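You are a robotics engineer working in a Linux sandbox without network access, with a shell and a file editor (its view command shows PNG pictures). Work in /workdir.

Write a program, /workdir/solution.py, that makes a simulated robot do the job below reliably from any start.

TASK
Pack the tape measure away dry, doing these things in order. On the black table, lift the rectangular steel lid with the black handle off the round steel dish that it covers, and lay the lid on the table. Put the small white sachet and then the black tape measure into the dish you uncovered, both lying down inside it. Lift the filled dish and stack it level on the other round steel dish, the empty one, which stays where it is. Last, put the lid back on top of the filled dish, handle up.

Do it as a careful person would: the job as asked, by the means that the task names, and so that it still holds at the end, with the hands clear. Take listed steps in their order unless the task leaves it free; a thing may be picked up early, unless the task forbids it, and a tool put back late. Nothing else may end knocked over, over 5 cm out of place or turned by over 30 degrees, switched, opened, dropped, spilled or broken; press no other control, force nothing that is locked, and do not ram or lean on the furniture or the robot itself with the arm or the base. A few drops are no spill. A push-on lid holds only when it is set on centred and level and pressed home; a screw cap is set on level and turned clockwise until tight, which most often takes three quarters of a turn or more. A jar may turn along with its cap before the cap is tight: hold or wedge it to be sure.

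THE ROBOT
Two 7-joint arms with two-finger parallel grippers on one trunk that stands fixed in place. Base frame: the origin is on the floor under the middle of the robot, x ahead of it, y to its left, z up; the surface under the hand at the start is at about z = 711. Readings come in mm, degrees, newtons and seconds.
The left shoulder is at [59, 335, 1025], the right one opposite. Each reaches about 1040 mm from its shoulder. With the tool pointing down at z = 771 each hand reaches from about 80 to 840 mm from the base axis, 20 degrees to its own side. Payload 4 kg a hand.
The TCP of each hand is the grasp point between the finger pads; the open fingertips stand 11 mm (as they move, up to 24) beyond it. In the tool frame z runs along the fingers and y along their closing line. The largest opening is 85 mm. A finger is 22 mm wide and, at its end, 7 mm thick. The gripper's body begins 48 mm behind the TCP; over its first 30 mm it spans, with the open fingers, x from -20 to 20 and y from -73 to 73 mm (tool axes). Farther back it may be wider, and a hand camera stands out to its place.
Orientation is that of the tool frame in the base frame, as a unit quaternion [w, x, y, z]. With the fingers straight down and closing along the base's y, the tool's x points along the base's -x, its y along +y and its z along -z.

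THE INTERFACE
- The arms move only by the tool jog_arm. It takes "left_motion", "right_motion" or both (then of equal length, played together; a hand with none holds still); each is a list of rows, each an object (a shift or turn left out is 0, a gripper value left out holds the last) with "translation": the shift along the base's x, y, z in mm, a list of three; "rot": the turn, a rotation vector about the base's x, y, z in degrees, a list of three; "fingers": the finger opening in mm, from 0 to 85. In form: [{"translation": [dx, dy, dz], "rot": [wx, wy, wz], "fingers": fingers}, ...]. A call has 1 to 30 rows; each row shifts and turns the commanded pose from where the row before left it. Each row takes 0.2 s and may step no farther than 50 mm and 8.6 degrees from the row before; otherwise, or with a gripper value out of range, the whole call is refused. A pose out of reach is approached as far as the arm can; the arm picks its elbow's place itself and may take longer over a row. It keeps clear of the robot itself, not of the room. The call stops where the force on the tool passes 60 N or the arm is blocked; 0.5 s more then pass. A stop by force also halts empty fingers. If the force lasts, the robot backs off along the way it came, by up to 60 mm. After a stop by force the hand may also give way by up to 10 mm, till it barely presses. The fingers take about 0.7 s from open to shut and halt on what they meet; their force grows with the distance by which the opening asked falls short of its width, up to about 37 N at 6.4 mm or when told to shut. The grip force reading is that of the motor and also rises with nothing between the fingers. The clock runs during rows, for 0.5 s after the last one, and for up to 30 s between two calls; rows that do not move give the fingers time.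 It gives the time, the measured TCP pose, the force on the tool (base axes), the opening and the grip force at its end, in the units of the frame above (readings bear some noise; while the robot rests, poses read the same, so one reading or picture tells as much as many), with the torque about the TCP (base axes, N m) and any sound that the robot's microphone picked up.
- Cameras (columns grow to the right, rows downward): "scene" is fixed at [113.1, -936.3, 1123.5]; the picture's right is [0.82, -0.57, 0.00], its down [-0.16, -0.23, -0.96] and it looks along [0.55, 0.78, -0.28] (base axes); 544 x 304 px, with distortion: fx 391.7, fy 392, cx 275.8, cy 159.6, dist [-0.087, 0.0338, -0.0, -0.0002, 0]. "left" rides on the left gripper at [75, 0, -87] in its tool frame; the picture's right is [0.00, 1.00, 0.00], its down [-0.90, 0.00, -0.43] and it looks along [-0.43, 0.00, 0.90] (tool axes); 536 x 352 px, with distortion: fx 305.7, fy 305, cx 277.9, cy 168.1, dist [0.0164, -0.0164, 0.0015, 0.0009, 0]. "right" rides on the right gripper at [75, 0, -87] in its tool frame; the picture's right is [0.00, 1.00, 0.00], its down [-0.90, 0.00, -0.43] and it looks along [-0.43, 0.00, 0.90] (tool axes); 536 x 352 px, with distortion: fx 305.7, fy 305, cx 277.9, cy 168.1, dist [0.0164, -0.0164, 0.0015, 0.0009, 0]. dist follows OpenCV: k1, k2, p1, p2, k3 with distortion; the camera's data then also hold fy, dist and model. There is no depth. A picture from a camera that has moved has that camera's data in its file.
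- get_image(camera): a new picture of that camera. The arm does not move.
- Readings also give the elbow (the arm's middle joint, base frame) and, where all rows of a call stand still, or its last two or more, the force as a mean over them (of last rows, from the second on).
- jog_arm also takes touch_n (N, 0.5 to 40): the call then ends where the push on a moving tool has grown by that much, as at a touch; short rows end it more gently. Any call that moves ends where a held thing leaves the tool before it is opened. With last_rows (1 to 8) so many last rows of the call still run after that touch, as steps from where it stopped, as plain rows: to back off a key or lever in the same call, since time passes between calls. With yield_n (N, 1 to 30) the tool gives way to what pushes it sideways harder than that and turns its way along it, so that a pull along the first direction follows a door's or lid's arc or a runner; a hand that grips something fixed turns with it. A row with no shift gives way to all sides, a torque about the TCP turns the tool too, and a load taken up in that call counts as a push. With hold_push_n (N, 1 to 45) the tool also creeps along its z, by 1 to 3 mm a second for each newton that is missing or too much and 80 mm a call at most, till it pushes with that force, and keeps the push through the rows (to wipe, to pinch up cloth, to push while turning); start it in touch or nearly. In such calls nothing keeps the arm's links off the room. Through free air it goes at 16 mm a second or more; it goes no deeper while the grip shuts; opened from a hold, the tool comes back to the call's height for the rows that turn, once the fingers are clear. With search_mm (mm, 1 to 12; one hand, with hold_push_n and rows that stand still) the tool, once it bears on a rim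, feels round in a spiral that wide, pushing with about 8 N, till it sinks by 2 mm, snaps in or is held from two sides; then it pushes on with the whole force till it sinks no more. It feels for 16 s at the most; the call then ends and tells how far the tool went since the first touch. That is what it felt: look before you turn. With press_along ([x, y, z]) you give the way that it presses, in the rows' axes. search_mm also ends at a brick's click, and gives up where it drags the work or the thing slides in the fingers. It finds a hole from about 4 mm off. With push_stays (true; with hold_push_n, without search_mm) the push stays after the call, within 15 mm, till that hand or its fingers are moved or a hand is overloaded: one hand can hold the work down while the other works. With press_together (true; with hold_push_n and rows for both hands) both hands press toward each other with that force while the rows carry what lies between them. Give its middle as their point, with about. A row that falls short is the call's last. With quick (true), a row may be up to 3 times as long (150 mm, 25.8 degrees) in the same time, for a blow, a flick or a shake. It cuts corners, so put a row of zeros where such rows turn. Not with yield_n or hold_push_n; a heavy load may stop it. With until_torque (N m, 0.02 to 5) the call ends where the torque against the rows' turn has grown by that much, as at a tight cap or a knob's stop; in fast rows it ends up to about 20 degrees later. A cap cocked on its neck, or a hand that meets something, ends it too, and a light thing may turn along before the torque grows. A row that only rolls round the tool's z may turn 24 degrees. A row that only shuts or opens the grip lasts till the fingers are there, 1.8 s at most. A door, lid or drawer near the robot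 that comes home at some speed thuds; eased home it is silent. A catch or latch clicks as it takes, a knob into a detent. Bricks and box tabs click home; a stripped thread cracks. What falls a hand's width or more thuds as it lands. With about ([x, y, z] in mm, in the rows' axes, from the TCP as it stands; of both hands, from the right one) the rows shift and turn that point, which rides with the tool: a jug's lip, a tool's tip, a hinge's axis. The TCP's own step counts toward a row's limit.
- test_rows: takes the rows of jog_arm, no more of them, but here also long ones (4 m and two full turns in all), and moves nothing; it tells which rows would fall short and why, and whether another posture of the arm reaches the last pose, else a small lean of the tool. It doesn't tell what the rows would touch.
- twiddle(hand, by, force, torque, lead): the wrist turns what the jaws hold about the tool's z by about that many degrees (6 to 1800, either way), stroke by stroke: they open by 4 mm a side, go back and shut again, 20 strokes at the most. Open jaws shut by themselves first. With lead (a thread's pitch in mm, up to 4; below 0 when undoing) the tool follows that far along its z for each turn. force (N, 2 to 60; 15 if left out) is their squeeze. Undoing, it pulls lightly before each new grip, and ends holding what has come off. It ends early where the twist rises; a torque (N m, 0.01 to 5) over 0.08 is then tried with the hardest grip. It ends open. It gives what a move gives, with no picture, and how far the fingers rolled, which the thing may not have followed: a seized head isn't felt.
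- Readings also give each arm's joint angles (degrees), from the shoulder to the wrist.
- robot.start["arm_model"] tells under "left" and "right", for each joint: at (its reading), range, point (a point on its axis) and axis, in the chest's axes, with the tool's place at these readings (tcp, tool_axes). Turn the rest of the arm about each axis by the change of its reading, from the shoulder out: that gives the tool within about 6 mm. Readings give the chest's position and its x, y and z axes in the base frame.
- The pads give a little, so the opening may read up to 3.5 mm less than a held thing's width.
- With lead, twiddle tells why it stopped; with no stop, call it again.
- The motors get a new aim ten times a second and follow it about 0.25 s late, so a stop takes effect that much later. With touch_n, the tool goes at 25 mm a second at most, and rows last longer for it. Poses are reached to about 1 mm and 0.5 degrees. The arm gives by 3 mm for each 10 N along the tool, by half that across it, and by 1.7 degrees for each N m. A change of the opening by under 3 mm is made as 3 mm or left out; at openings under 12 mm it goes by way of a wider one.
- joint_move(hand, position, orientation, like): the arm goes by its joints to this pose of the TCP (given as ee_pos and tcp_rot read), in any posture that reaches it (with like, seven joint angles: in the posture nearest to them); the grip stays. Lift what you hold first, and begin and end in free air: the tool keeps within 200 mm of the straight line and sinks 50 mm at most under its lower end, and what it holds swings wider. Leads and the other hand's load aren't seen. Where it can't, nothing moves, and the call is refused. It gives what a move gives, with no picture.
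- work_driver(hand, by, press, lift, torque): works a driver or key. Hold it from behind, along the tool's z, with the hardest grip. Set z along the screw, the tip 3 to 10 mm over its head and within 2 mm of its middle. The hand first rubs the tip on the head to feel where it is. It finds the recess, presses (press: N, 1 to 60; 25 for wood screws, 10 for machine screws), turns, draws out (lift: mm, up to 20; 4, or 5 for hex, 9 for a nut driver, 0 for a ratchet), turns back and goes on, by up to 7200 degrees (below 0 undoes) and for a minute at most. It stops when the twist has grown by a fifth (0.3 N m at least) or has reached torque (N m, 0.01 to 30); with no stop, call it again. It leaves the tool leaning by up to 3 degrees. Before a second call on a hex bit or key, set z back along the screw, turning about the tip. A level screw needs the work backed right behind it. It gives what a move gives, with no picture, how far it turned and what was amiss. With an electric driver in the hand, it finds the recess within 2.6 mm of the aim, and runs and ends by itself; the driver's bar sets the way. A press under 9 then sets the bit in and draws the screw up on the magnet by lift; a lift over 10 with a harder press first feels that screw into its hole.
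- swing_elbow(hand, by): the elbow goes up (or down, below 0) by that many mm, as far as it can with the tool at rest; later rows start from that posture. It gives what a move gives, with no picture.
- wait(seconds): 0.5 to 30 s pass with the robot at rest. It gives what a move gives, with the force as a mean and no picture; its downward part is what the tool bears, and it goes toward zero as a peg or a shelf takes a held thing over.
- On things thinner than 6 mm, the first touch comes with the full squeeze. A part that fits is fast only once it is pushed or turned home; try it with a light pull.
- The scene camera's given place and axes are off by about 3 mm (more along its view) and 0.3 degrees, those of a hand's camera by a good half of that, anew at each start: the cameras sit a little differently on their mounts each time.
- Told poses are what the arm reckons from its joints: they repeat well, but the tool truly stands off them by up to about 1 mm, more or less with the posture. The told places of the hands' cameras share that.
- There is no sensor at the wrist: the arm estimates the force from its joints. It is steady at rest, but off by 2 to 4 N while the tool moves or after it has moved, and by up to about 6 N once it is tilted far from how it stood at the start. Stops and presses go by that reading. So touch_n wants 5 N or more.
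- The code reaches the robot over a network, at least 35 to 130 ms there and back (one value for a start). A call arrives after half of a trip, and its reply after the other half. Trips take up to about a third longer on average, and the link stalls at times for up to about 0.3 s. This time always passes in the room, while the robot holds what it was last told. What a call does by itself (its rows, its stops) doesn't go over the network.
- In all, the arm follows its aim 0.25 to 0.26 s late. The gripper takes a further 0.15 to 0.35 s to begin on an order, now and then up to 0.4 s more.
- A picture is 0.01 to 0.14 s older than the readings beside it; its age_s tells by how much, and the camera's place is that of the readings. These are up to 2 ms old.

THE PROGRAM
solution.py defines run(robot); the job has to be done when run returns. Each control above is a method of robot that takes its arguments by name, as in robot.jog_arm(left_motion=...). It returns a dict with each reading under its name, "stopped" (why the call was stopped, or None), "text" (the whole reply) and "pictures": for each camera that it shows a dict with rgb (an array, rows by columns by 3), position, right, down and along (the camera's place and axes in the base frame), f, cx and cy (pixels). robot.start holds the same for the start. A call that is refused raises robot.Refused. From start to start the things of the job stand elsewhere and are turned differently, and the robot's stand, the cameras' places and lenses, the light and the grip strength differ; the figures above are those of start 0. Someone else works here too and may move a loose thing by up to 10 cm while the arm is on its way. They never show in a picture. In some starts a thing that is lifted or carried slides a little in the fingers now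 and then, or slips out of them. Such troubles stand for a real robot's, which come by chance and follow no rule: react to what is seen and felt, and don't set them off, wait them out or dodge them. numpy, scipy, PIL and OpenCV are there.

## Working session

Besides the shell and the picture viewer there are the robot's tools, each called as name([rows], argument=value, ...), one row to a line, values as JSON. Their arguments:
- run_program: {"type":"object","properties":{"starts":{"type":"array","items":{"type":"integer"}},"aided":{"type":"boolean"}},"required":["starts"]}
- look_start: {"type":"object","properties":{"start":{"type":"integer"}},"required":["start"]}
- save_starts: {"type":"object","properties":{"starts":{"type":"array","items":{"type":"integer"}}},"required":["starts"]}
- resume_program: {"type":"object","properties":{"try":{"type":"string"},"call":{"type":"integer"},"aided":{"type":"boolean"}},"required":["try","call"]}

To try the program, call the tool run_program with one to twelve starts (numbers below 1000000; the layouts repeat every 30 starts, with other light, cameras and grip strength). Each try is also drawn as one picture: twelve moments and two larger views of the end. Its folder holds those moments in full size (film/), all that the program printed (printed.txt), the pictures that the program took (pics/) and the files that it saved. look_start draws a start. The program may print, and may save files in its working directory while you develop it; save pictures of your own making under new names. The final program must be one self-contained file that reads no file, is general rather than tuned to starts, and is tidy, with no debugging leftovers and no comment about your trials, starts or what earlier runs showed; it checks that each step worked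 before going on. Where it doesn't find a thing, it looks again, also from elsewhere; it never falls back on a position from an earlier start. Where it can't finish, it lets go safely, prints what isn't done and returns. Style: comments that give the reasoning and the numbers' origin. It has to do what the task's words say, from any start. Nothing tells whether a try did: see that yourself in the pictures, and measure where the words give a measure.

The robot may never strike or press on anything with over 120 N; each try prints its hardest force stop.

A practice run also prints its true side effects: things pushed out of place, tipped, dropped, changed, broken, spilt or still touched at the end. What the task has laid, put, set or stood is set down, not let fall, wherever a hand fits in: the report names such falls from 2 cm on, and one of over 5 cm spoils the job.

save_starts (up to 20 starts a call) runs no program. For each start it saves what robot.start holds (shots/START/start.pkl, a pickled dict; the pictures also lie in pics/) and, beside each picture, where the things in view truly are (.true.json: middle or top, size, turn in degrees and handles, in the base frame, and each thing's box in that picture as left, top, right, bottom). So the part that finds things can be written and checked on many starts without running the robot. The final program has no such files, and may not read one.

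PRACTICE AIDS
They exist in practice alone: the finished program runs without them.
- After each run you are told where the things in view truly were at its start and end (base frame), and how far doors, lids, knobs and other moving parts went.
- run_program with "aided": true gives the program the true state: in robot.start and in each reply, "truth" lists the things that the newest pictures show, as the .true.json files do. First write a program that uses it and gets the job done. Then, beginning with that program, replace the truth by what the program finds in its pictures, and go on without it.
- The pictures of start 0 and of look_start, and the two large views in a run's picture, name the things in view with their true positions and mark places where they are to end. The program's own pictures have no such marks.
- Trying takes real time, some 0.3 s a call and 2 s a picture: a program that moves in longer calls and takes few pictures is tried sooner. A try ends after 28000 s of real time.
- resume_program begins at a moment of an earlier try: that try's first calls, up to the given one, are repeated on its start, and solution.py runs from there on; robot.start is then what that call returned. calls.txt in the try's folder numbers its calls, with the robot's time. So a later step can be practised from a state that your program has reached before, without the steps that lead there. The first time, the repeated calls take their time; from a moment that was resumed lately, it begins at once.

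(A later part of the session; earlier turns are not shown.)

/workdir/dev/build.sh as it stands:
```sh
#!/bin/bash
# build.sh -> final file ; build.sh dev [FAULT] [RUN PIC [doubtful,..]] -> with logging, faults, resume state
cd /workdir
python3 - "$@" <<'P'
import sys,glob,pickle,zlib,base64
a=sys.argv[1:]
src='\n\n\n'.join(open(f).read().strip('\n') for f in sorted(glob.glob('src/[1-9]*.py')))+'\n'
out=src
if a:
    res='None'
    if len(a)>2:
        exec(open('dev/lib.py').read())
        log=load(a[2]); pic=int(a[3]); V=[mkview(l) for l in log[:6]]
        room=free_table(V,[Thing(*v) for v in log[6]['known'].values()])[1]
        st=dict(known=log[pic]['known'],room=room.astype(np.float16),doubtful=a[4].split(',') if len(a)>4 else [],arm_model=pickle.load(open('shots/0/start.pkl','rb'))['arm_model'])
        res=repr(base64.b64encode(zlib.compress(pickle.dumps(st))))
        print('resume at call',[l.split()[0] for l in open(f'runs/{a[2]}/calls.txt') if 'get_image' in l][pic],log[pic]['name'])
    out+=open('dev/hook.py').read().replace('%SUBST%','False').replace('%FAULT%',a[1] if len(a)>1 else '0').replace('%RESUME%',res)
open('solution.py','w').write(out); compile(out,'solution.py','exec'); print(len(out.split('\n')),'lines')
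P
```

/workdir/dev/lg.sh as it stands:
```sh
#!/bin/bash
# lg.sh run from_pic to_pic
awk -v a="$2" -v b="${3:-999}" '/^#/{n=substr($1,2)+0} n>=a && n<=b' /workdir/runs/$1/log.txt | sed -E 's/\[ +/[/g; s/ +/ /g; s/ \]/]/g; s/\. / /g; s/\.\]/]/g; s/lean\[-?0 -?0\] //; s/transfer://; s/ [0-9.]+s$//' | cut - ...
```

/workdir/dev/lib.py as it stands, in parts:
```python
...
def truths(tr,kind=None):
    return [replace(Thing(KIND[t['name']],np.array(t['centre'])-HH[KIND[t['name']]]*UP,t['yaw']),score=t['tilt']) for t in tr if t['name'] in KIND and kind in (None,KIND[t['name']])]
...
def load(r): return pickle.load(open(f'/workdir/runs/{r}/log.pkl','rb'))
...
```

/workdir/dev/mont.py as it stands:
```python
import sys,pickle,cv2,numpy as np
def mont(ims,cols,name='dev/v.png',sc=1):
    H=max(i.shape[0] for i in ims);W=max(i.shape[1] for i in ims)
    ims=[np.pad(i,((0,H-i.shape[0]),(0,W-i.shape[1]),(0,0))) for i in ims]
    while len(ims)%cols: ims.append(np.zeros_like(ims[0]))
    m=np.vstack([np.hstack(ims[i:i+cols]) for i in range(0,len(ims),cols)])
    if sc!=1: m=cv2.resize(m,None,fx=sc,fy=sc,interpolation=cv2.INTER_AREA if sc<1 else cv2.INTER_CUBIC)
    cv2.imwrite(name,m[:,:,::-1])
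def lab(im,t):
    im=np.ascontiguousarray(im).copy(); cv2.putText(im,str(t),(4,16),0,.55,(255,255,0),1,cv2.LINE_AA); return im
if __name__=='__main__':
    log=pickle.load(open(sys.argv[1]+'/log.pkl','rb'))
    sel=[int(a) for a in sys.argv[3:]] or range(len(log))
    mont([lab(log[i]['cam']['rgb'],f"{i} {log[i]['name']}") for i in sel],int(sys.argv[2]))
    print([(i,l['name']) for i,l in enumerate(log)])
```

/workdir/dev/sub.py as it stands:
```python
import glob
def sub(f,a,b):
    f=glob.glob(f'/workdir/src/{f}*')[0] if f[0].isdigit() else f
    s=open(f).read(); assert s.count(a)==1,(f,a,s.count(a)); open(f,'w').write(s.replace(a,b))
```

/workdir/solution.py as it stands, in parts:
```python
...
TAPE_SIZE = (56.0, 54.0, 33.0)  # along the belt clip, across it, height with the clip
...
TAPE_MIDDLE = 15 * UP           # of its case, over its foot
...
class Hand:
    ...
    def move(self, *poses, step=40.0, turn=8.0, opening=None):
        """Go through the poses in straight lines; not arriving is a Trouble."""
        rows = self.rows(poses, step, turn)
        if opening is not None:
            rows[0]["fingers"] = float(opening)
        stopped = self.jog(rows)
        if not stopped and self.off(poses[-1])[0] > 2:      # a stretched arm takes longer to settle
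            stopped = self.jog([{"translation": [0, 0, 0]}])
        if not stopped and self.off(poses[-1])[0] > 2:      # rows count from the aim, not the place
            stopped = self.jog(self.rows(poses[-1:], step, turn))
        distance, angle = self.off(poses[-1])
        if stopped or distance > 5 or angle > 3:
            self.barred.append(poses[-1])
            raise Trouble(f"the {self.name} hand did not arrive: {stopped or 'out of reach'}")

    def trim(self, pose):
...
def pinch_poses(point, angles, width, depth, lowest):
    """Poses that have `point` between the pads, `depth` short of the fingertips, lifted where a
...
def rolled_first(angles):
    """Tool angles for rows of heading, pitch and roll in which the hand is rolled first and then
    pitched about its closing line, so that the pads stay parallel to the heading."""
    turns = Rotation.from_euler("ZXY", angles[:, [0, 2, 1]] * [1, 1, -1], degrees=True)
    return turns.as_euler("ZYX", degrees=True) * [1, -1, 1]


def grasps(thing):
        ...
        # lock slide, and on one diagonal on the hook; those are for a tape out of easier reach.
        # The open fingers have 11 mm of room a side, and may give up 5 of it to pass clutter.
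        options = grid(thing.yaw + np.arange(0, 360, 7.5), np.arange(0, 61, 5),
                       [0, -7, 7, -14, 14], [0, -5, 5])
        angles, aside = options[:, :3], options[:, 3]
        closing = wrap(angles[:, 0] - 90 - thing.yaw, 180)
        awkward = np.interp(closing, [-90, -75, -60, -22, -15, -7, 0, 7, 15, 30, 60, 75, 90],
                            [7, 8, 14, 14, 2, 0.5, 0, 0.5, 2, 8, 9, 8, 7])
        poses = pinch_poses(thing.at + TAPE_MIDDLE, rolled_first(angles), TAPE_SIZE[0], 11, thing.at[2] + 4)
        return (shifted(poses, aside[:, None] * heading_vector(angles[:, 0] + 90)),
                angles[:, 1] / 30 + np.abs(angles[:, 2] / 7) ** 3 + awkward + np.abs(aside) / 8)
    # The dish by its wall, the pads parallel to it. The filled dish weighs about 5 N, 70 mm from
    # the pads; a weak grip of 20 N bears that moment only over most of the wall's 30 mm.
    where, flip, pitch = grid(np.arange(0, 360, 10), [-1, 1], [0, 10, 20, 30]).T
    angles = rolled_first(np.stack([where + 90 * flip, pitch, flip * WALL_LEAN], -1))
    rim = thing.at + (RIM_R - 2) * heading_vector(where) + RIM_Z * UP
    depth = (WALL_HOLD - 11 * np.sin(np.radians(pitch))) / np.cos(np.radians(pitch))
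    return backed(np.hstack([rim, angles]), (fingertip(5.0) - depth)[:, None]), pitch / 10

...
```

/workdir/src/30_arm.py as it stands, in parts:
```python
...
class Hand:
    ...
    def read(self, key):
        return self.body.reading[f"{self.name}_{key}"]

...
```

run_program(starts=[1023,1053,1083,1021,1026,169], aided=true)

```text
start 1023: the program ran to its end; ended at 281 s after 187 calls; force stops 0; side effects: none; picture: runs/030_start1023/film.png
truly, at the start (base frame, mm): parts bath lid middle [536.0, 114.0, 772.0], turned 90.0 degrees; black card table top [616.0, -16.0, 711.0], turned 90.0 degrees; desiccant sachet middle [943.0, 81.0, 713.0], turned -141.0 degrees; steel parts dish middle [536.0, 114.0, 732.0], turned 90.0 degrees; tape measure middle [456.0, -119.0, 728.0], turned 7.0 degrees; steel parts dish middle [711.0, 142.0, 732.0], turned -13.0 degrees; tape hook middle [474.0, -141.0, 725.0], slid to -0.0 (shut 0.0, open 210.0); tape lock slide middle [456.0, -147.0, 725.0], slid to 0.0 (shut 0.0, open 6.0); mobile phone middle [632.0, -71.0, 716.0], turned 57.0 degrees; yellow square head middle [338.0, -140.0, 721.0], slid to 0.0 (shut -20.0, open 301.0); sway bar middle [769.0, -440.0, 757.0], turned 99.0 degrees; combination square middle [331.0, 10.0, 717.0], turned 76.0 degrees; short bush bracket middle [327.0, -369.0, 780.0], turned to 0.0 degrees (shut 0.0, open 45.0); loom connector middle [828.0, -270.0, 802.0], turned to -1.1 degrees (shut -15.0, open 60.0); loom tail middle [873.0, -322.0, 800.0], turned to 0.0 degrees (shut -50.0, open 50.0)
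truly, at the end (base frame, mm): parts bath lid middle [710.0, 141.0, 790.0], turned 120.0 degrees; black card table top [616.0, -16.0, 711.0], turned 90.0 degrees; steel parts dish middle [711.0, 142.0, 746.0], turned 90.0 degrees; steel parts dish middle [711.0, 142.0, 732.0], turned -13.0 degrees; short bush bracket middle [327.0, -369.0, 780.0], turned to 0.0 degrees (shut 0.0, open 45.0); blue bleed nipple cap middle [577.0, -420.0, 788.0], turned 99.0 degrees; test supply middle [513.0, 590.0, 763.0], turned 90.0 degrees; far sway bar arm middle [234.0, -493.0, 753.0], turned to -0.0 degrees (shut 0.0, open 25.0); test supply plug middle [367.0, 720.0, 811.0], turned 90.0 degrees; sway bar middle [769.0, -440.0, 757.0], turned 99.0 degrees; yellow square head middle [338.0, -140.0, 721.0], slid to 0.0 (shut -20.0, open 301.0)
truly, parts that move: tape hook slides from 0 (shut) to 210 (open) mm: -0 at the start, -0 to -0 on the way, -0 at the end; tape lock slide slides from 0 (shut) to 6 (open) mm: 0 at the start, 0 to 0 on the way, 0 at the end; yellow square head slides from -20 (shut) to 301 (open) mm: 0 at the start, 0 to 0 on the way, 0 at the end; short bush bracket turns from 0 (shut) to 45 (open) degrees: 0 at the start, 0 to 0 on the way, 0 at the end; loom connector turns from -15 (shut) to 60 (open) degrees: -1.1 at the start, -1.1 to -1.1 on the way, -1.1 at the end; loom tail turns from -50 (shut) to 50 (open) degrees: 0 at the start, 0 to 0 on the way, 0 at the end; far sway bar arm turns from 0 (shut) to 25 (open) degrees: -0 at the start, -0 to -0 on the way, -0 at the end; square lock nut turns from 0 (shut) to 180 (open) degrees: 180 at the start, 180 to 180 on the way, 180 at the end
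The tape measure is packed away.
bad 0 notfound 3 slid 0 pics 47

start 1053: the program ran to its end; ended at 297 s after 205 calls; force stops 0; side effects: none; picture: runs/030_start1053/film.png
truly, at the start (base frame, mm): parts bath lid middle [536.0, 114.0, 772.0], turned 90.0 degrees; black card table top [616.0, -16.0, 711.0], turned 90.0 degrees; desiccant sachet middle [943.0, 81.0, 713.0], turned -141.0 degrees; steel parts dish middle [536.0, 114.0, 732.0], turned 90.0 degrees; tape measure middle [456.0, -119.0, 728.0], turned 7.0 degrees; steel parts dish middle [711.0, 142.0, 732.0], turned -13.0 degrees; tape hook middle [474.0, -141.0, 725.0], slid to -0.0 (shut 0.0, open 210.0); tape lock slide middle [456.0, -147.0, 725.0], slid to 0.0 (shut 0.0, open 6.0); square lock nut middle [329.0, -129.0, 724.0], turned to 180.0 degrees (shut 0.0, open 180.0); yellow square head middle [338.0, -140.0, 721.0], slid to -0.0 (shut -20.0, open 301.0); combination square middle [331.0, 10.0, 717.0], turned 76.0 degrees; mobile phone middle [632.0, -71.0, 716.0], turned 57.0 degrees; short bush bracket middle [327.0, -369.0, 780.0], turned to 0.0 degrees (shut 0.0, open 45.0); test supply middle [513.0, 590.0, 763.0], turned 90.0 degrees
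truly, at the end (base frame, mm): parts bath lid middle [711.0, 144.0, 790.0], turned 120.0 degrees; black card table top [616.0, -16.0, 711.0], turned 90.0 degrees; steel parts dish middle [711.0, 142.0, 746.0], turned 139.0 degrees; tape measure middle [739.0, 154.0, 756.0], turned -2.0 degrees; steel parts dish middle [711.0, 142.0, 732.0], turned -13.0 degrees; short bush bracket middle [327.0, -369.0, 780.0], turned to 0.0 degrees (shut 0.0, open 45.0); blue bleed nipple cap middle [577.0, -420.0, 788.0], turned 99.0 degrees; test supply middle [513.0, 590.0, 763.0], turned 90.0 degrees; far sway bar arm middle [234.0, -493.0, 753.0], turned to -0.0 degrees (shut 0.0, open 25.0); test supply plug middle [367.0, 720.0, 811.0], turned 90.0 degrees; sway bar middle [769.0, -440.0, 757.0], turned 99.0 degrees; test supply power key middle [595.0, 626.0, 738.0], slid to -0.0 (shut 0.0, open 2.0); yellow square head middle [338.0, -140.0, 721.0], slid to -0.0 (shut -20.0, open 301.0); test supply cord middle [397.0, 693.0, 731.0]
truly, parts that move: tape hook slides from 0 (shut) to 210 (open) mm: -0 at the start, -0 to -0 on the way, -0 at the end; tape lock slide slides from 0 (shut) to 6 (open) mm: 0 at the start, 0 to 0 on the way, 0 at the end; square lock nut turns from 0 (shut) to 180 (open) degrees: 180 at the start, 180 to 180 on the way, 180 at the end; yellow square head slides from -20 (shut) to 301 (open) mm: -0 at the start, -0 to -0 on the way, -0 at the end; short bush bracket turns from 0 (shut) to 45 (open) degrees: 0 at the start, 0 to 0 on the way, 0 at the end; far sway bar arm turns from 0 (shut) to 25 (open) degrees: -0 at the start, -0 to -0 on the way, -0 at the end; caliper lock screw turns from 0 (shut) to 120 (open) degrees: 0 at the start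, 0 to 0 on the way, 0 at the end; test supply power key slides from 0 (shut) to 2 (open) mm: -0 at the start, -0 to -0 on the way, -0 at the end
Trouble: the dish slid in the fingers.
The tape measure is packed away.
bad 0 notfound 2 slid 1 pics 49

start 1083: the program ran to its end; ended at 273 s after 179 calls; force stops 0; side effects: none; picture: runs/030_start1083/film.png
truly, at the start (base frame, mm): parts bath lid middle [536.0, 113.0, 772.0], turned 90.0 degrees; black card table top [616.0, -16.0, 711.0], turned 90.0 degrees; desiccant sachet middle [943.0, 81.0, 713.0], turned -141.0 degrees; steel parts dish middle [536.0, 113.0, 732.0], turned 90.0 degrees; tape measure middle [456.0, -119.0, 728.0], turned 7.0 degrees; steel parts dish middle [711.0, 142.0, 732.0], turned -13.0 degrees; tape hook middle [474.0, -141.0, 725.0], slid to -0.0 (shut 0.0, open 210.0); tape lock slide middle [456.0, -147.0, 725.0], slid to 0.0 (shut 0.0, open 6.0); mobile phone middle [631.0, -71.0, 716.0], turned 57.0 degrees; yellow square head middle [338.0, -140.0, 721.0], slid to -0.0 (shut -20.0, open 301.0); sway bar middle [768.0, -440.0, 757.0], turned 99.0 degrees; short bush bracket middle [327.0, -369.0, 780.0], turned to 0.0 degrees (shut 0.0, open 45.0); combination square middle [331.0, 10.0, 717.0], turned 76.0 degrees; loom connector middle [828.0, -270.0, 802.0], turned to -1.1 degrees (shut -15.0, open 60.0); test supply middle [513.0, 590.0, 763.0], turned 90.0 degrees; red test probe middle [750.0, 547.0, 722.0], turned -90.0 degrees
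truly, at the end (base frame, mm): parts bath lid middle [711.0, 142.0, 790.0], turned 139.0 degrees; black card table top [616.0, -16.0, 711.0], turned 90.0 degrees; steel parts dish middle [711.0, 142.0, 746.0], turned 89.0 degrees; steel parts dish middle [711.0, 142.0, 732.0], turned -13.0 degrees; short bush bracket middle [327.0, -369.0, 780.0], turned to 0.0 degrees (shut 0.0, open 45.0); blue bleed nipple cap middle [577.0, -420.0, 788.0], turned 99.0 degrees; test supply middle [513.0, 590.0, 763.0], turned 90.0 degrees; far sway bar arm middle [234.0, -494.0, 753.0], turned to -0.0 degrees (shut 0.0, open 25.0); sway bar middle [768.0, -440.0, 757.0], turned 99.0 degrees; yellow square head middle [338.0, -140.0, 721.0], slid to -0.0 (shut -20.0, open 301.0)
truly, parts that move: tape hook slides from 0 (shut) to 210 (open) mm: -0 at the start, -0 to -0 on the way, -0 at the end; tape lock slide slides from 0 (shut) to 6 (open) mm: 0 at the start, 0 to 0 on the way, 0 at the end; yellow square head slides from -20 (shut) to 301 (open) mm: -0 at the start, -0 to -0 on the way, -0 at the end; short bush bracket turns from 0 (shut) to 45 (open) degrees: 0 at the start, 0 to 0 on the way, 0 at the end; loom connector turns from -15 (shut) to 60 (open) degrees: -1.1 at the start, -1.1 to -1.1 on the way, -1.1 at the end; far sway bar arm turns from 0 (shut) to 25 (open) degrees: -0 at the start, -0 to -0 on the way, -0 at the end; square lock nut turns from 0 (shut) to 180 (open) degrees: 180 at the start, 180 to 180 on the way, 180 at the end; caliper lock screw turns from 0 (shut) to 120 (open) degrees: 0 at the start, 0 to 0 on the way, 0 at the end
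The tape measure is packed away.
bad 0 notfound 2 slid 0 pics 42

start 1021: the program ran to its end; ended at 369 s after 269 calls; force stops 0; side effects: none; picture: runs/030_start1021/film.png
truly, at the start (base frame, mm): parts bath lid middle [536.0, 64.0, 772.0], turned 90.0 degrees; black card table top [616.0, -66.0, 711.0], turned 90.0 degrees; desiccant sachet middle [844.0, 206.0, 713.0], turned -13.0 degrees; steel parts dish middle [536.0, 64.0, 732.0], turned 90.0 degrees; tape measure middle [487.0, -159.0, 728.0], turned 118.0 degrees; steel parts dish middle [638.0, 280.0, 732.0], turned 24.0 degrees; tape lock slide middle [513.0, -149.0, 725.0], slid to 0.0 (shut 0.0, open 6.0); tape hook middle [502.0, -135.0, 725.0], slid to -0.0 (shut 0.0, open 210.0); mobile phone middle [632.0, -121.0, 716.0], turned 57.0 degrees; yellow square head middle [338.0, -190.0, 721.0], slid to 0.0 (shut -20.0, open 301.0); combination square middle [331.0, -40.0, 717.0], turned 76.0 degrees; sway bar middle [769.0, -490.0, 757.0], turned 99.0 degrees; short bush bracket middle [327.0, -419.0, 780.0], turned to 0.0 degrees (shut 0.0, open 45.0); loom connector middle [828.0, -320.0, 802.0], turned to -1.1 degrees (shut -15.0, open 60.0); test supply middle [513.0, 540.0, 763.0], turned 90.0 degrees
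truly, at the end (base frame, mm): parts bath lid middle [639.0, 288.0, 790.0], turned 130.0 degrees; black card table top [616.0, -66.0, 711.0], turned 90.0 degrees; steel parts dish middle [638.0, 287.0, 746.0], turned 90.0 degrees; steel parts dish middle [638.0, 287.0, 732.0], turned 25.0 degrees; short bush bracket middle [327.0, -419.0, 780.0], turned to 0.0 degrees (shut 0.0, open 45.0); blue bleed nipple cap middle [577.0, -470.0, 788.0], turned 99.0 degrees; test supply middle [513.0, 540.0, 763.0], turned 90.0 degrees; test supply plug middle [367.0, 670.0, 811.0], turned 90.0 degrees; far sway bar arm middle [234.0, -543.0, 753.0], turned to -0.0 degrees (shut 0.0, open 25.0); yellow square head middle [338.0, -190.0, 721.0], slid to 0.0 (shut -20.0, open 301.0); test supply power key middle [595.0, 576.0, 738.0], slid to -0.0 (shut 0.0, open 2.0); sway bar middle [769.0, -490.0, 757.0], turned 99.0 degrees; red test probe middle [750.0, 497.0, 722.0], turned -90.0 degrees
truly, parts that move: tape lock slide slides from 0 (shut) to 6 (open) mm: 0 at the start, 0 to 0 on the way, 0 at the end; tape hook slides from 0 (shut) to 210 (open) mm: -0 at the start, -0 to -0 on the way, -0 at the end; yellow square head slides from -20 (shut) to 301 (open) mm: 0 at the start, 0 to 0 on the way, 0 at the end; short bush bracket turns from 0 (shut) to 45 (open) degrees: 0 at the start, 0 to 0 on the way, 0 at the end; loom connector turns from -15 (shut) to 60 (open) degrees: -1.1 at the start, -1.1 to -1.1 on the way, -1.1 at the end; far sway bar arm turns from 0 (shut) to 25 (open) degrees: -0 at the start, -0 to -0 on the way, -0 at the end; square lock nut turns from 0 (shut) to 180 (open) degrees: 180 at the start, 180 to 180 on the way, 180 at the end; test supply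 power key slides from 0 (shut) to 2 (open) mm: -0 at the start, -0 to -0 on the way, -0 at the end
Trouble: the sachet slipped out of the fingers.
Trouble: the lid slipped out of the fingers.
Trouble: the lid slipped out of the fingers.
The tape measure is packed away.
bad 0 notfound 3 slid 0 pics 61

start 1026: the program ran to its end; ended at 348 s after 209 calls; force stops 0; side effects: none; picture: runs/030_start1026/film.png
truly, at the start (base frame, mm): parts bath lid middle [586.0, 63.0, 772.0], turned 90.0 degrees; black card table top [666.0, -66.0, 711.0], turned 90.0 degrees; desiccant sachet middle [898.0, 115.0, 713.0], turned 130.0 degrees; steel parts dish middle [586.0, 63.0, 732.0], turned 90.0 degrees; tape measure middle [507.0, -135.0, 728.0], turned 118.0 degrees; steel parts dish middle [535.0, 276.0, 732.0], turned 65.0 degrees; tape lock slide middle [533.0, -125.0, 725.0], slid to 0.0 (shut 0.0, open 6.0); tape hook middle [522.0, -111.0, 725.0], slid to -0.0 (shut 0.0, open 210.0); yellow square head middle [388.0, -190.0, 721.0], slid to 0.0 (shut -20.0, open 301.0); mobile phone middle [681.0, -121.0, 716.0], turned 57.0 degrees; combination square middle [381.0, -40.0, 717.0], turned 76.0 degrees; short bush bracket middle [377.0, -419.0, 780.0], turned to 0.0 degrees (shut 0.0, open 45.0); sway bar middle [818.0, -490.0, 757.0], turned 99.0 degrees; test supply middle [563.0, 540.0, 763.0], turned 90.0 degrees; loom connector middle [878.0, -320.0, 802.0], turned to -1.1 degrees (shut -15.0, open 60.0)
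truly, at the end (base frame, mm): parts bath lid middle [535.0, 276.0, 790.0], turned 50.0 degrees; black card table top [666.0, -66.0, 711.0], turned 90.0 degrees; steel parts dish middle [535.0, 276.0, 746.0], turned 158.0 degrees; steel parts dish middle [535.0, 276.0, 732.0], turned 65.0 degrees; short bush bracket middle [377.0, -419.0, 780.0], turned to 0.0 degrees (shut 0.0, open 45.0); blue bleed nipple cap middle [627.0, -470.0, 788.0], turned 99.0 degrees; test supply middle [563.0, 540.0, 763.0], turned 90.0 degrees; far sway bar arm middle [284.0, -544.0, 753.0], turned to -0.0 degrees (shut 0.0, open 25.0); test supply plug middle [417.0, 670.0, 811.0], turned 90.0 degrees; yellow square head middle [388.0, -190.0, 721.0], slid to 0.0 (shut -20.0, open 301.0); test supply cord middle [447.0, 643.0, 731.0]; test supply power key middle [645.0, 576.0, 738.0], slid to -0.0 (shut 0.0, open 2.0); sway bar middle [818.0, -490.0, 757.0], turned 99.0 degrees
truly, parts that move: tape lock slide slides from 0 (shut) to 6 (open) mm: 0 at the start, 0 to 0 on the way, 0 at the end; tape hook slides from 0 (shut) to 210 (open) mm: -0 at the start, -0 to -0 on the way, -0 at the end; yellow square head slides from -20 (shut) to 301 (open) mm: 0 at the start, 0 to 0 on the way, 0 at the end; short bush bracket turns from 0 (shut) to 45 (open) degrees: 0 at the start, 0 to 0 on the way, 0 at the end; loom connector turns from -15 (shut) to 60 (open) degrees: -1.1 at the start, -1.1 to -1.1 on the way, -1.1 at the end; far sway bar arm turns from 0 (shut) to 25 (open) degrees: -0 at the start, -0 to -0 on the way, -0 at the end; square lock nut turns from 0 (shut) to 180 (open) degrees: 180 at the start, 180 to 180 on the way, 180 at the end; test supply power key slides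 from 0 (shut) to 2 (open) mm: -0 at the start, -0 to -0 on the way, -0 at the end
Trouble: the tape slipped out of the fingers.
The tape measure is packed away.
bad 0 notfound 3 slid 0 pics 48

start 169: the program ran to its end; ended at 309 s after 221 calls; force stops 0; side effects: none; picture: runs/030_start169/film.png
truly, at the start (base frame, mm): parts bath lid middle [586.0, 113.0, 772.0], turned 90.0 degrees; black card table top [666.0, -16.0, 711.0], turned 90.0 degrees; desiccant sachet middle [878.0, 82.0, 713.0], turned 126.0 degrees; steel parts dish middle [586.0, 113.0, 732.0], turned 90.0 degrees; tape measure middle [529.0, -56.0, 728.0], turned -121.0 degrees; steel parts dish middle [624.0, 313.0, 732.0], turned -83.0 degrees; tape hook middle [501.0, -56.0, 725.0], slid to -0.0 (shut 0.0, open 210.0); tape lock slide middle [507.0, -39.0, 725.0], slid to 0.0 (shut 0.0, open 6.0); yellow square head middle [388.0, -140.0, 721.0], slid to 0.0 (shut -20.0, open 301.0); mobile phone middle [681.0, -71.0, 716.0], turned 57.0 degrees; test supply middle [563.0, 590.0, 763.0], turned 90.0 degrees; combination square middle [381.0, 10.0, 717.0], turned 76.0 degrees; short bush bracket middle [377.0, -369.0, 780.0], turned to 0.0 degrees (shut 0.0, open 45.0); sway bar middle [818.0, -440.0, 757.0], turned 99.0 degrees; red test probe middle [800.0, 547.0, 722.0], turned -90.0 degrees; test supply cord middle [447.0, 693.0, 731.0]
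truly, at the end (base frame, mm): parts bath lid middle [625.0, 315.0, 790.0], turned 89.0 degrees; black card table top [666.0, -16.0, 711.0], turned 90.0 degrees; steel parts dish middle [624.0, 313.0, 746.0], turned 116.0 degrees; tape measure middle [634.0, 296.0, 756.0], turned -152.0 degrees; steel parts dish middle [624.0, 313.0, 732.0], turned -82.0 degrees; short bush bracket middle [377.0, -369.0, 780.0], turned to 0.0 degrees (shut 0.0, open 45.0); blue bleed nipple cap middle [627.0, -420.0, 788.0], turned 99.0 degrees; far sway bar arm middle [284.0, -494.0, 753.0], turned to -0.0 degrees (shut 0.0, open 25.0); test supply middle [563.0, 590.0, 763.0], turned 90.0 degrees; yellow square head middle [388.0, -140.0, 721.0], slid to 0.0 (shut -20.0, open 301.0); sway bar middle [818.0, -440.0, 757.0], turned 99.0 degrees
truly, parts that move: tape hook slides from 0 (shut) to 210 (open) mm: -0 at the start, -0 to -0 on the way, -0 at the end; tape lock slide slides from 0 (shut) to 6 (open) mm: 0 at the start, 0 to 0 on the way, 0 at the end; yellow square head slides from -20 (shut) to 301 (open) mm: 0 at the start, 0 to 0 on the way, 0 at the end; short bush bracket turns from 0 (shut) to 45 (open) degrees: 0 at the start, 0 to 0 on the way, 0 at the end; far sway bar arm turns from 0 (shut) to 25 (open) degrees: -0 at the start, -0 to -0 on the way, -0 at the end; square lock nut turns from 0 (shut) to 180 (open) degrees: 180 at the start, 180 to 180 on the way, 180 at the end; phone power key slides from 0 (shut) to 1 (open) mm: -0 at the start, -0 to -0 on the way, -0 at the end; phone volume key slides from 0 (shut) to 1 (open) mm: -0 at the start, -0 to -0 on the way, -0 at the end
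Trouble: the sachet slipped out of the fingers.
The tape measure is packed away.
bad 2 notfound 2 slid 0 pics 52
```

```bash
cd /workdir && f(){ sed -E 's/\[ +/[/g; s/ +/ /g; s/ \]/]/g; s/\. / /g; s/\.\]/]/g; s/lean\[-?0 -?0\] //; s/transfer://; s/ [0-9.]+s$//' | cut -c1-160; }; n=$(grep -n "lid slipped" runs/030_start1021/log.txt | head -1 | cut -d: -f1); sed -n "$((n-10)),\$p" runs/030_start1021/log.txt | f; echo ------; grep -B6 -A3 BAD runs/030_start169/log.txt | f | head -40; echo -----;  grep -B8 -A12 "tape slipped" runs/030_start1026/log.txt | f
```

```text
 loc dish ok [639.4 285.6 725] y0 s0.78 err[1.4 -1.4 0] dyaw0 ttilt0 moved7
 plan lid l c0.2 pick[741 96 752 -60 5 0] place[639 286 812 -60 5 0] goal[639 286 771 120 0]
#46 t295 cover/lid/reach_for l [738 102 826 -60 5 0] w32.3
 loc lid ok [740.9 95.2 711] y120 s1.00 err[-2.1 0.2 0] dyaw0 ttilt0 moved1
 feel() -> None at [740.5 95.6 751] F[1.5 0.1 0] w32.3
#47 t302 cover/lid/pick l [740 96 751 -60 5 0] w32.3
 near lid s1.00 err[-2.1 0.2 0] dyaw0 ttilt0
 grip 0 -> 8.8 g24
 STOP jog_arm stopped in row 4 (left hand): the held thing left the tool; the commanded pose is now the measured one
 TROUBLE the left hand did not arrive: stopped in row 4 (left hand): the held thing left the tool; the commanded pose is now the measured one
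 TROUBLE the lid slipped out of the fingers
#48 t311 review/seek:lid/look_near l [708 151 969 -60 25 -0] w85.1
 loc lid ok [741.1 91.7 711] y120 s1.00 err[-1.9 -1.3 0] dyaw0 ttilt0 moved3
#49 t314 review/seek:dish/look_near l [609 338 873 -60 25 -0] w85.1
 loc dish ok [635.3 287.9 729.4] y0 lean[1.4 0.7] s0.94 err[-2.5 0.4 4.4] dyaw0 ttilt0 moved5
 plan lid l c0.8 pick[740 94 752 -60 25 0] place[634 291 816 -60 25 0] goal[635 288 775 120 0]
#50 t318 cover/lid/reach_for l [724 121 820 -60 25 -0] w31.7
 loc lid ok [741.3 92.8 711] y120 s1.00 err[-1.7 -0.2 0] dyaw-0 ttilt0 moved1
 feel() -> None at [740.3 96.1 752.3] F[1.1 1.4 -0.5] w31.7
#51 t324 cover/lid/pick l [740 96 752 -60 25 0] w31.7
 near lid s1.00 err[-1.7 -0.2 0] dyaw-0 ttilt0
 grip 0 -> 8.8 g24
 STOP jog_arm stopped in row 4 (left hand): the held thing left the tool; the commanded pose is now the measured one
 TROUBLE the left hand did not arrive: stopped in row 4 (left hand): the held thing left the tool; the commanded pose is now the measured one
 TROUBLE the lid slipped out of the fingers
#52 t333 review/seek:lid/look_near l [709 148 968 -60 25 -0] w85.1
 loc lid ok [742.3 91.6 711] y120 s1.00 err[-1.7 -0.4 0] dyaw-1 ttilt0 moved2
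#53 t337 review/seek:dish/look_near l [605 340 877 -60 25 0] w85.1
 loc dish ok [636.1 286.7 725] y0 s0.77 err[-1.9 -0.3 0] dyaw0 ttilt0 moved1
 plan lid l c1.5 pick[740 90 755 -60 -0 21] place[634 285 815 -50 -0 21] goal[636 287 771 130 0]
#54 t341 cover/lid/reach_for l [717 77 825 -60 0 21] w31.9
 loc lid ok [741.8 91.1 711] y121 s0.99 err[-2.2 -0.9 0] dyaw0 ttilt0 moved1
 feel() -> None at [739.9 90.5 755.2] F[0.4 -0.6 -1.9] w31.9
#55 t346 cover/lid/pick l [740 90 755 -59 -0 21] w31.9
 near lid s0.99 err[-2.2 -0.9 0] dyaw0 ttilt0
 grip 0 -> 8.8 g23
#56 t349 cover/lid/deliver/carry l [740 91 834 -59 -0 21] w8.8
 held tilt0 s0.86/t1 s0.86/t1 err[-2.3 -0.6 -0.3] dyaw0 ttilt0 g24
#57 t351 cover/lid/deliver/carry l [704 156 834 -56 -0 21] w8.8
 held tilt0 s0.85/t1 s0.85/t1 err[-3 -0.4 -0.7] dyaw-0 ttilt0 g24
#58 t353 cover/lid/deliver/carry l [670 221 835 -53 -0 21] w8.8
 held tilt0 s0.81/t1 s0.81/t1 err[-2 -1.5 -0.3] dyaw-0 ttilt0 g24
#59 t354 cover/lid/deliver/carry l [634 286 835 -50 0 21] w8.8
 held tilt0 s0.85/t1 s0.85/t1 err[-2.7 -1.6 0.2] dyaw-0 ttilt0 g24
 loc dish NOTFOUND [636.1 286.7 725] y0 s0.77 err[-1.9 -0.3 0] dyaw0 ttilt0 moved0
 feel() -> 10.2 at [634.4 285.4 815.2] F[-0.2 -0.4 -4.2] w8.8
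#60 t365 review/seek:lid/look_near l [590 332 959 -45 25 -0] w85.1
 loc lid ok [638 287.9 772.3] y129 lean[1.4 -1.9] s1.00 err[-1.6 -0.5 1.3] dyaw-1 ttilt4 moved2
------
#42 t257 review/seek:dish/look_near l [620 317 897 -45 5 -0] w84.8
 loc dish ok [623.6 312.8 725] y20 s0.85 err[0.6 -1.2 -1] dyaw0 ttilt1 moved1
 loc tape ok [634.2 293.6 739] y207 s0.92 err[1.2 -2.4 -0.5] dyaw-1 ttilt1 moved4
 loc sachet ok [607.3 349.8 739] y116 s0.77 err[-0.7 -0.2 -1] dyaw-0 ttilt1 moved4
 plan lid l c1.1 pick[838 272 753 -90 -0 14] place[622 313 813 -90 -0 14] goal[624 313 771 90 0]
#43 t262 cover/lid/reach_for l [820 272 826 -90 0 14] w32.5
 loc lid ok [831.2 225.6 711] y90 s1.00 err[2.2 8.6 0] dyaw-0 ttilt0 BAD moved47
 plan lid l c1.0 pick[829 226 753 -90 -0 14] place[622 313 813 -90 -0 14] goal[624 313 771 90 0]
#44 t264 cover/lid/reach_for l [812 225 827 -90 0 14] w32.5
 loc lid ok [825.2 196.3 711] y90 s1.00 err[0.2 -0.7 0] dyaw0 ttilt0 moved30
--
 held tilt0 s0.88/t4 s0.85/t0 err[0.2 -2.2 0.8] dyaw-0 ttilt0 g37
#48 t286 cover/lid/deliver/carry l [755 235 831 90 -0 -14] w8.8
 held tilt0 s0.87/t1 s0.87/t0 err[0.1 -2.1 -0.4] dyaw-0 ttilt0 g38
#49 t288 cover/lid/deliver/carry l [688 274 833 90 0 -14] w8.8
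 held tilt0 s0.84/t0 s0.83/t0 err[-0.4 -1.8 3.7] dyaw1 ttilt0 g38
#50 t290 cover/lid/deliver/carry l [621 313 831 90 0 -14] w8.8
 held tilt0 s0.92/t1 s0.92/t1 err[-1.2 -1.1 8.4] dyaw1 ttilt1 BAD g38
 loc dish NOTFOUND [623.6 312.8 725] y20 s0.85 err[0.6 -1.2 -1] dyaw0 ttilt1 moved0
 feel() -> 19.0 at [621.1 312.7 821.7] F[-0.4 -0.7 0.7] w8.8
#51 t298 review/seek:lid/look_near l [625 316 978 90 5 -0] w85.2
-----
#21 t179 pack/tape/reach_for l [506 -141 810 27 0 0] w78.1
 loc tape ok [505.9 -134.9 711] y118 s0.83 err[-1.1 0.1 -0.5] dyaw-0 ttilt0 moved3
 feel() -> None at [508.4 -139.7 734.4] F[-0.5 -0.3 0.1] w78.1
#22 t184 pack/tape/pick l [508 -140 734 28 -0 -0] w78.1
 near tape s0.80 err[-1.1 0.1 -0.5] dyaw-0 ttilt0
 grip 0 -> 56.1 g38
 STOP jog_arm stopped in row 3 (left hand): the held thing left the tool; the commanded pose is now the measured one
 TROUBLE the left hand did not arrive: stopped in row 3 (left hand): the held thing left the tool; the commanded pose is now the measured one
 TROUBLE the tape slipped out of the fingers
#23 t194 review/seek:dish/look_near l [532 32 859 30 25 0] w85.1
 loc dish ok [587.3 63.3 711] y0 s0.83 err[1.3 -0.7 0] dyaw0 ttilt0 moved3
#24 t198 review/seek:tape/look_near l [450 -155 918 15 25 -0] w85.1
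 loc tape ok [500.7 -141.6 711] y126 s0.80 err[-0.3 0.4 -0.5] dyaw-0 ttilt0 moved8
 loc sachet ok [592.3 32 725] y91 s0.64 err[3.3 1 0] dyaw-0 ttilt0 moved4
#25 t200 pack/review/seek:tape/look_near l [442 -157 859 15 25 -0] w85.1
 loc tape ok [500.4 -142.2 711] y126 s0.81 err[-0.6 -0.2 -0.5] dyaw0 ttilt0 moved1
 plan tape r c4.1 pick[500 -142 735 44 -0 0] place[587 86 749 -83 -0 0] goal[587 86 725 0 0]
#26 t217 pack/tape/reach_for r [500 -142 810 44 -0 0] w78.3
 loc tape ok [500.4 -142.5 711] y126 s0.86 err[-0.6 -0.5 -0.5] dyaw0 ttilt0 moved0
 feel() -> None at [500.2 -143.2 735.2] F[-1.8 -1 2.7] w78.3
#27 t222 pack/tape/pick r [500 -143 735 44 0 0] w78.3
```

```bash
cd /workdir && dev/lg.sh 030_start1021 38 45; python3 - <<'E'
exec(open('/workdir/dev/lib.py').read())
log=load('030_start1021')
for i in range(40,47): print(i,[(t.at.round(),t.score) for t in truths(log[i]['truth'],'dish')])
E
```

```text
#38 t256 stack/dish/deliver/carry l [570 208 811 -0 -1 -21] w5.3
 held tilt0 s0.64/t2 s0.63/t2 err[0.7 0.6 -1.1] dyaw0 ttilt1 g23
#39 t258 stack/dish/deliver/carry l [586 243 811 -0 0 -21] w5.3
 held tilt0 s0.64/t1 s0.61/t2 err[0.2 0.1 -1] dyaw-0 ttilt1 g22
#40 t259 stack/dish/deliver/carry l [603 278 811 -1 -0 -22] w5.3
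 held tilt0 s0.52/t3 s0.55/t2 err[-0.1 -0.2 -1.5] dyaw-0 ttilt1 g23
#41 t261 stack/dish/deliver/carry l [621 315 811 0 -0 -22] w5.3
 held tilt0 s0.53/t2 s0.53/t2 err[0.7 0.1 -0.3] dyaw0 ttilt1 g22
#42 t262 stack/dish/deliver/carry l [638 349 810 -0 -0 -21] w5.3
 held tilt0 s0.56/t2 s0.56/t2 err[0.2 0.1 -1.3] dyaw0 ttilt1 g22
 loc spare ok [638.4 279.9 711] y0 s0.64 err[0.4 -0.1 0] dyaw0 ttilt0 moved2
 feel() -> None at [638.6 350.3 777.3] F[0.8 1.1 -3.6] w5.3
#43 t271 review/seek:dish/look_near l [607 319 889 -0 15 -15] w85.1
 loc tape ok [660.9 295.4 746.4] y-61 s0.91 err[1.9 -0.6 4.9] dyaw0 ttilt4 moved7
 loc sachet ok [611 275.1 746.4] y209 s0.67 err[-1 -0.9 4.4] dyaw0 ttilt4 moved6
 loc dish ok [636 290.1 732.4] y0 lean[3.1 2.1] s0.91 err[-0.2 -0 4.3] dyaw0 ttilt4 moved12
 loc tape ok [660.9 295.4 746.4] y-61 s0.91 err[1.9 -0.6 4.9] dyaw0 ttilt4 moved0
 loc sachet ok [611 275.1 746.4] y209 s0.67 err[-1 -0.9 4.4] dyaw0 ttilt4 moved0
#44 t277 press_level l [581 385 866 30 -0 -22] w0.0
 loc dish ok [636.7 291.7 732.4] y0 lean[3.2 1.7] s0.88 err[0.3 1.5 4.4] dyaw0 ttilt4 moved2
#45 t288 review/seek:dish/look_near l [631 289 892 30 5 -0] w85.1
 loc dish ok [639.4 285.6 725] y0 s0.78 err[1.4 -1.4 0] dyaw0 ttilt0 moved7
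 plan lid l c0.2 pick[741 96 752 -60 5 0] place[639 286 812 -60 5 0] goal[639 286 771 120 0]
40 [(array([603., 206., 773.]), 1), (array([638., 280., 711.]), 0)]
41 [(array([621., 243., 772.]), 1), (array([638., 280., 711.]), 0)]
42 [(array([638., 277., 772.]), 1), (array([638., 280., 711.]), 0)]
43 [(array([637., 289., 728.]), 4), (array([638., 287., 711.]), 0)]
44 [(array([637., 289., 728.]), 4), (array([638., 287., 711.]), 0)]
45 [(array([638., 287., 725.]), 0), (array([638., 287., 711.]), 0)]
46 [(array([638., 287., 725.]), 0), (array([638., 287., 711.]), 0)]
```

```bash
cd /workdir && python3 - <<'E'
exec(open('dev/sub.py').read())
sub('30','''        if stopped or distance > 5 or angle > 3:
            self.barred.append(poses[-1])
''','''        if stopped or distance > 5 or angle > 3:
            if "held thing" not in (stopped or ""):         # a lost load is no fault of the pose
                self.barred.append(poses[-1])
''')
sub('40','''        poses = pinch_poses(thing.at + TAPE_MIDDLE, rolled_first(angles), TAPE_SIZE[0], 11, thing.at[2] + 4)
''','''        poses = pinch_poses(thing.at + TAPE_MIDDLE, rolled_first(angles), TAPE_SIZE[0], 11,
                            thing.at[2] + 4)
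''')
E
dev/build.sh; cp solution.py dev/final_v2.py; grep -c "DEV HOOK" solution.py
```

```text
1708 lines
0
```

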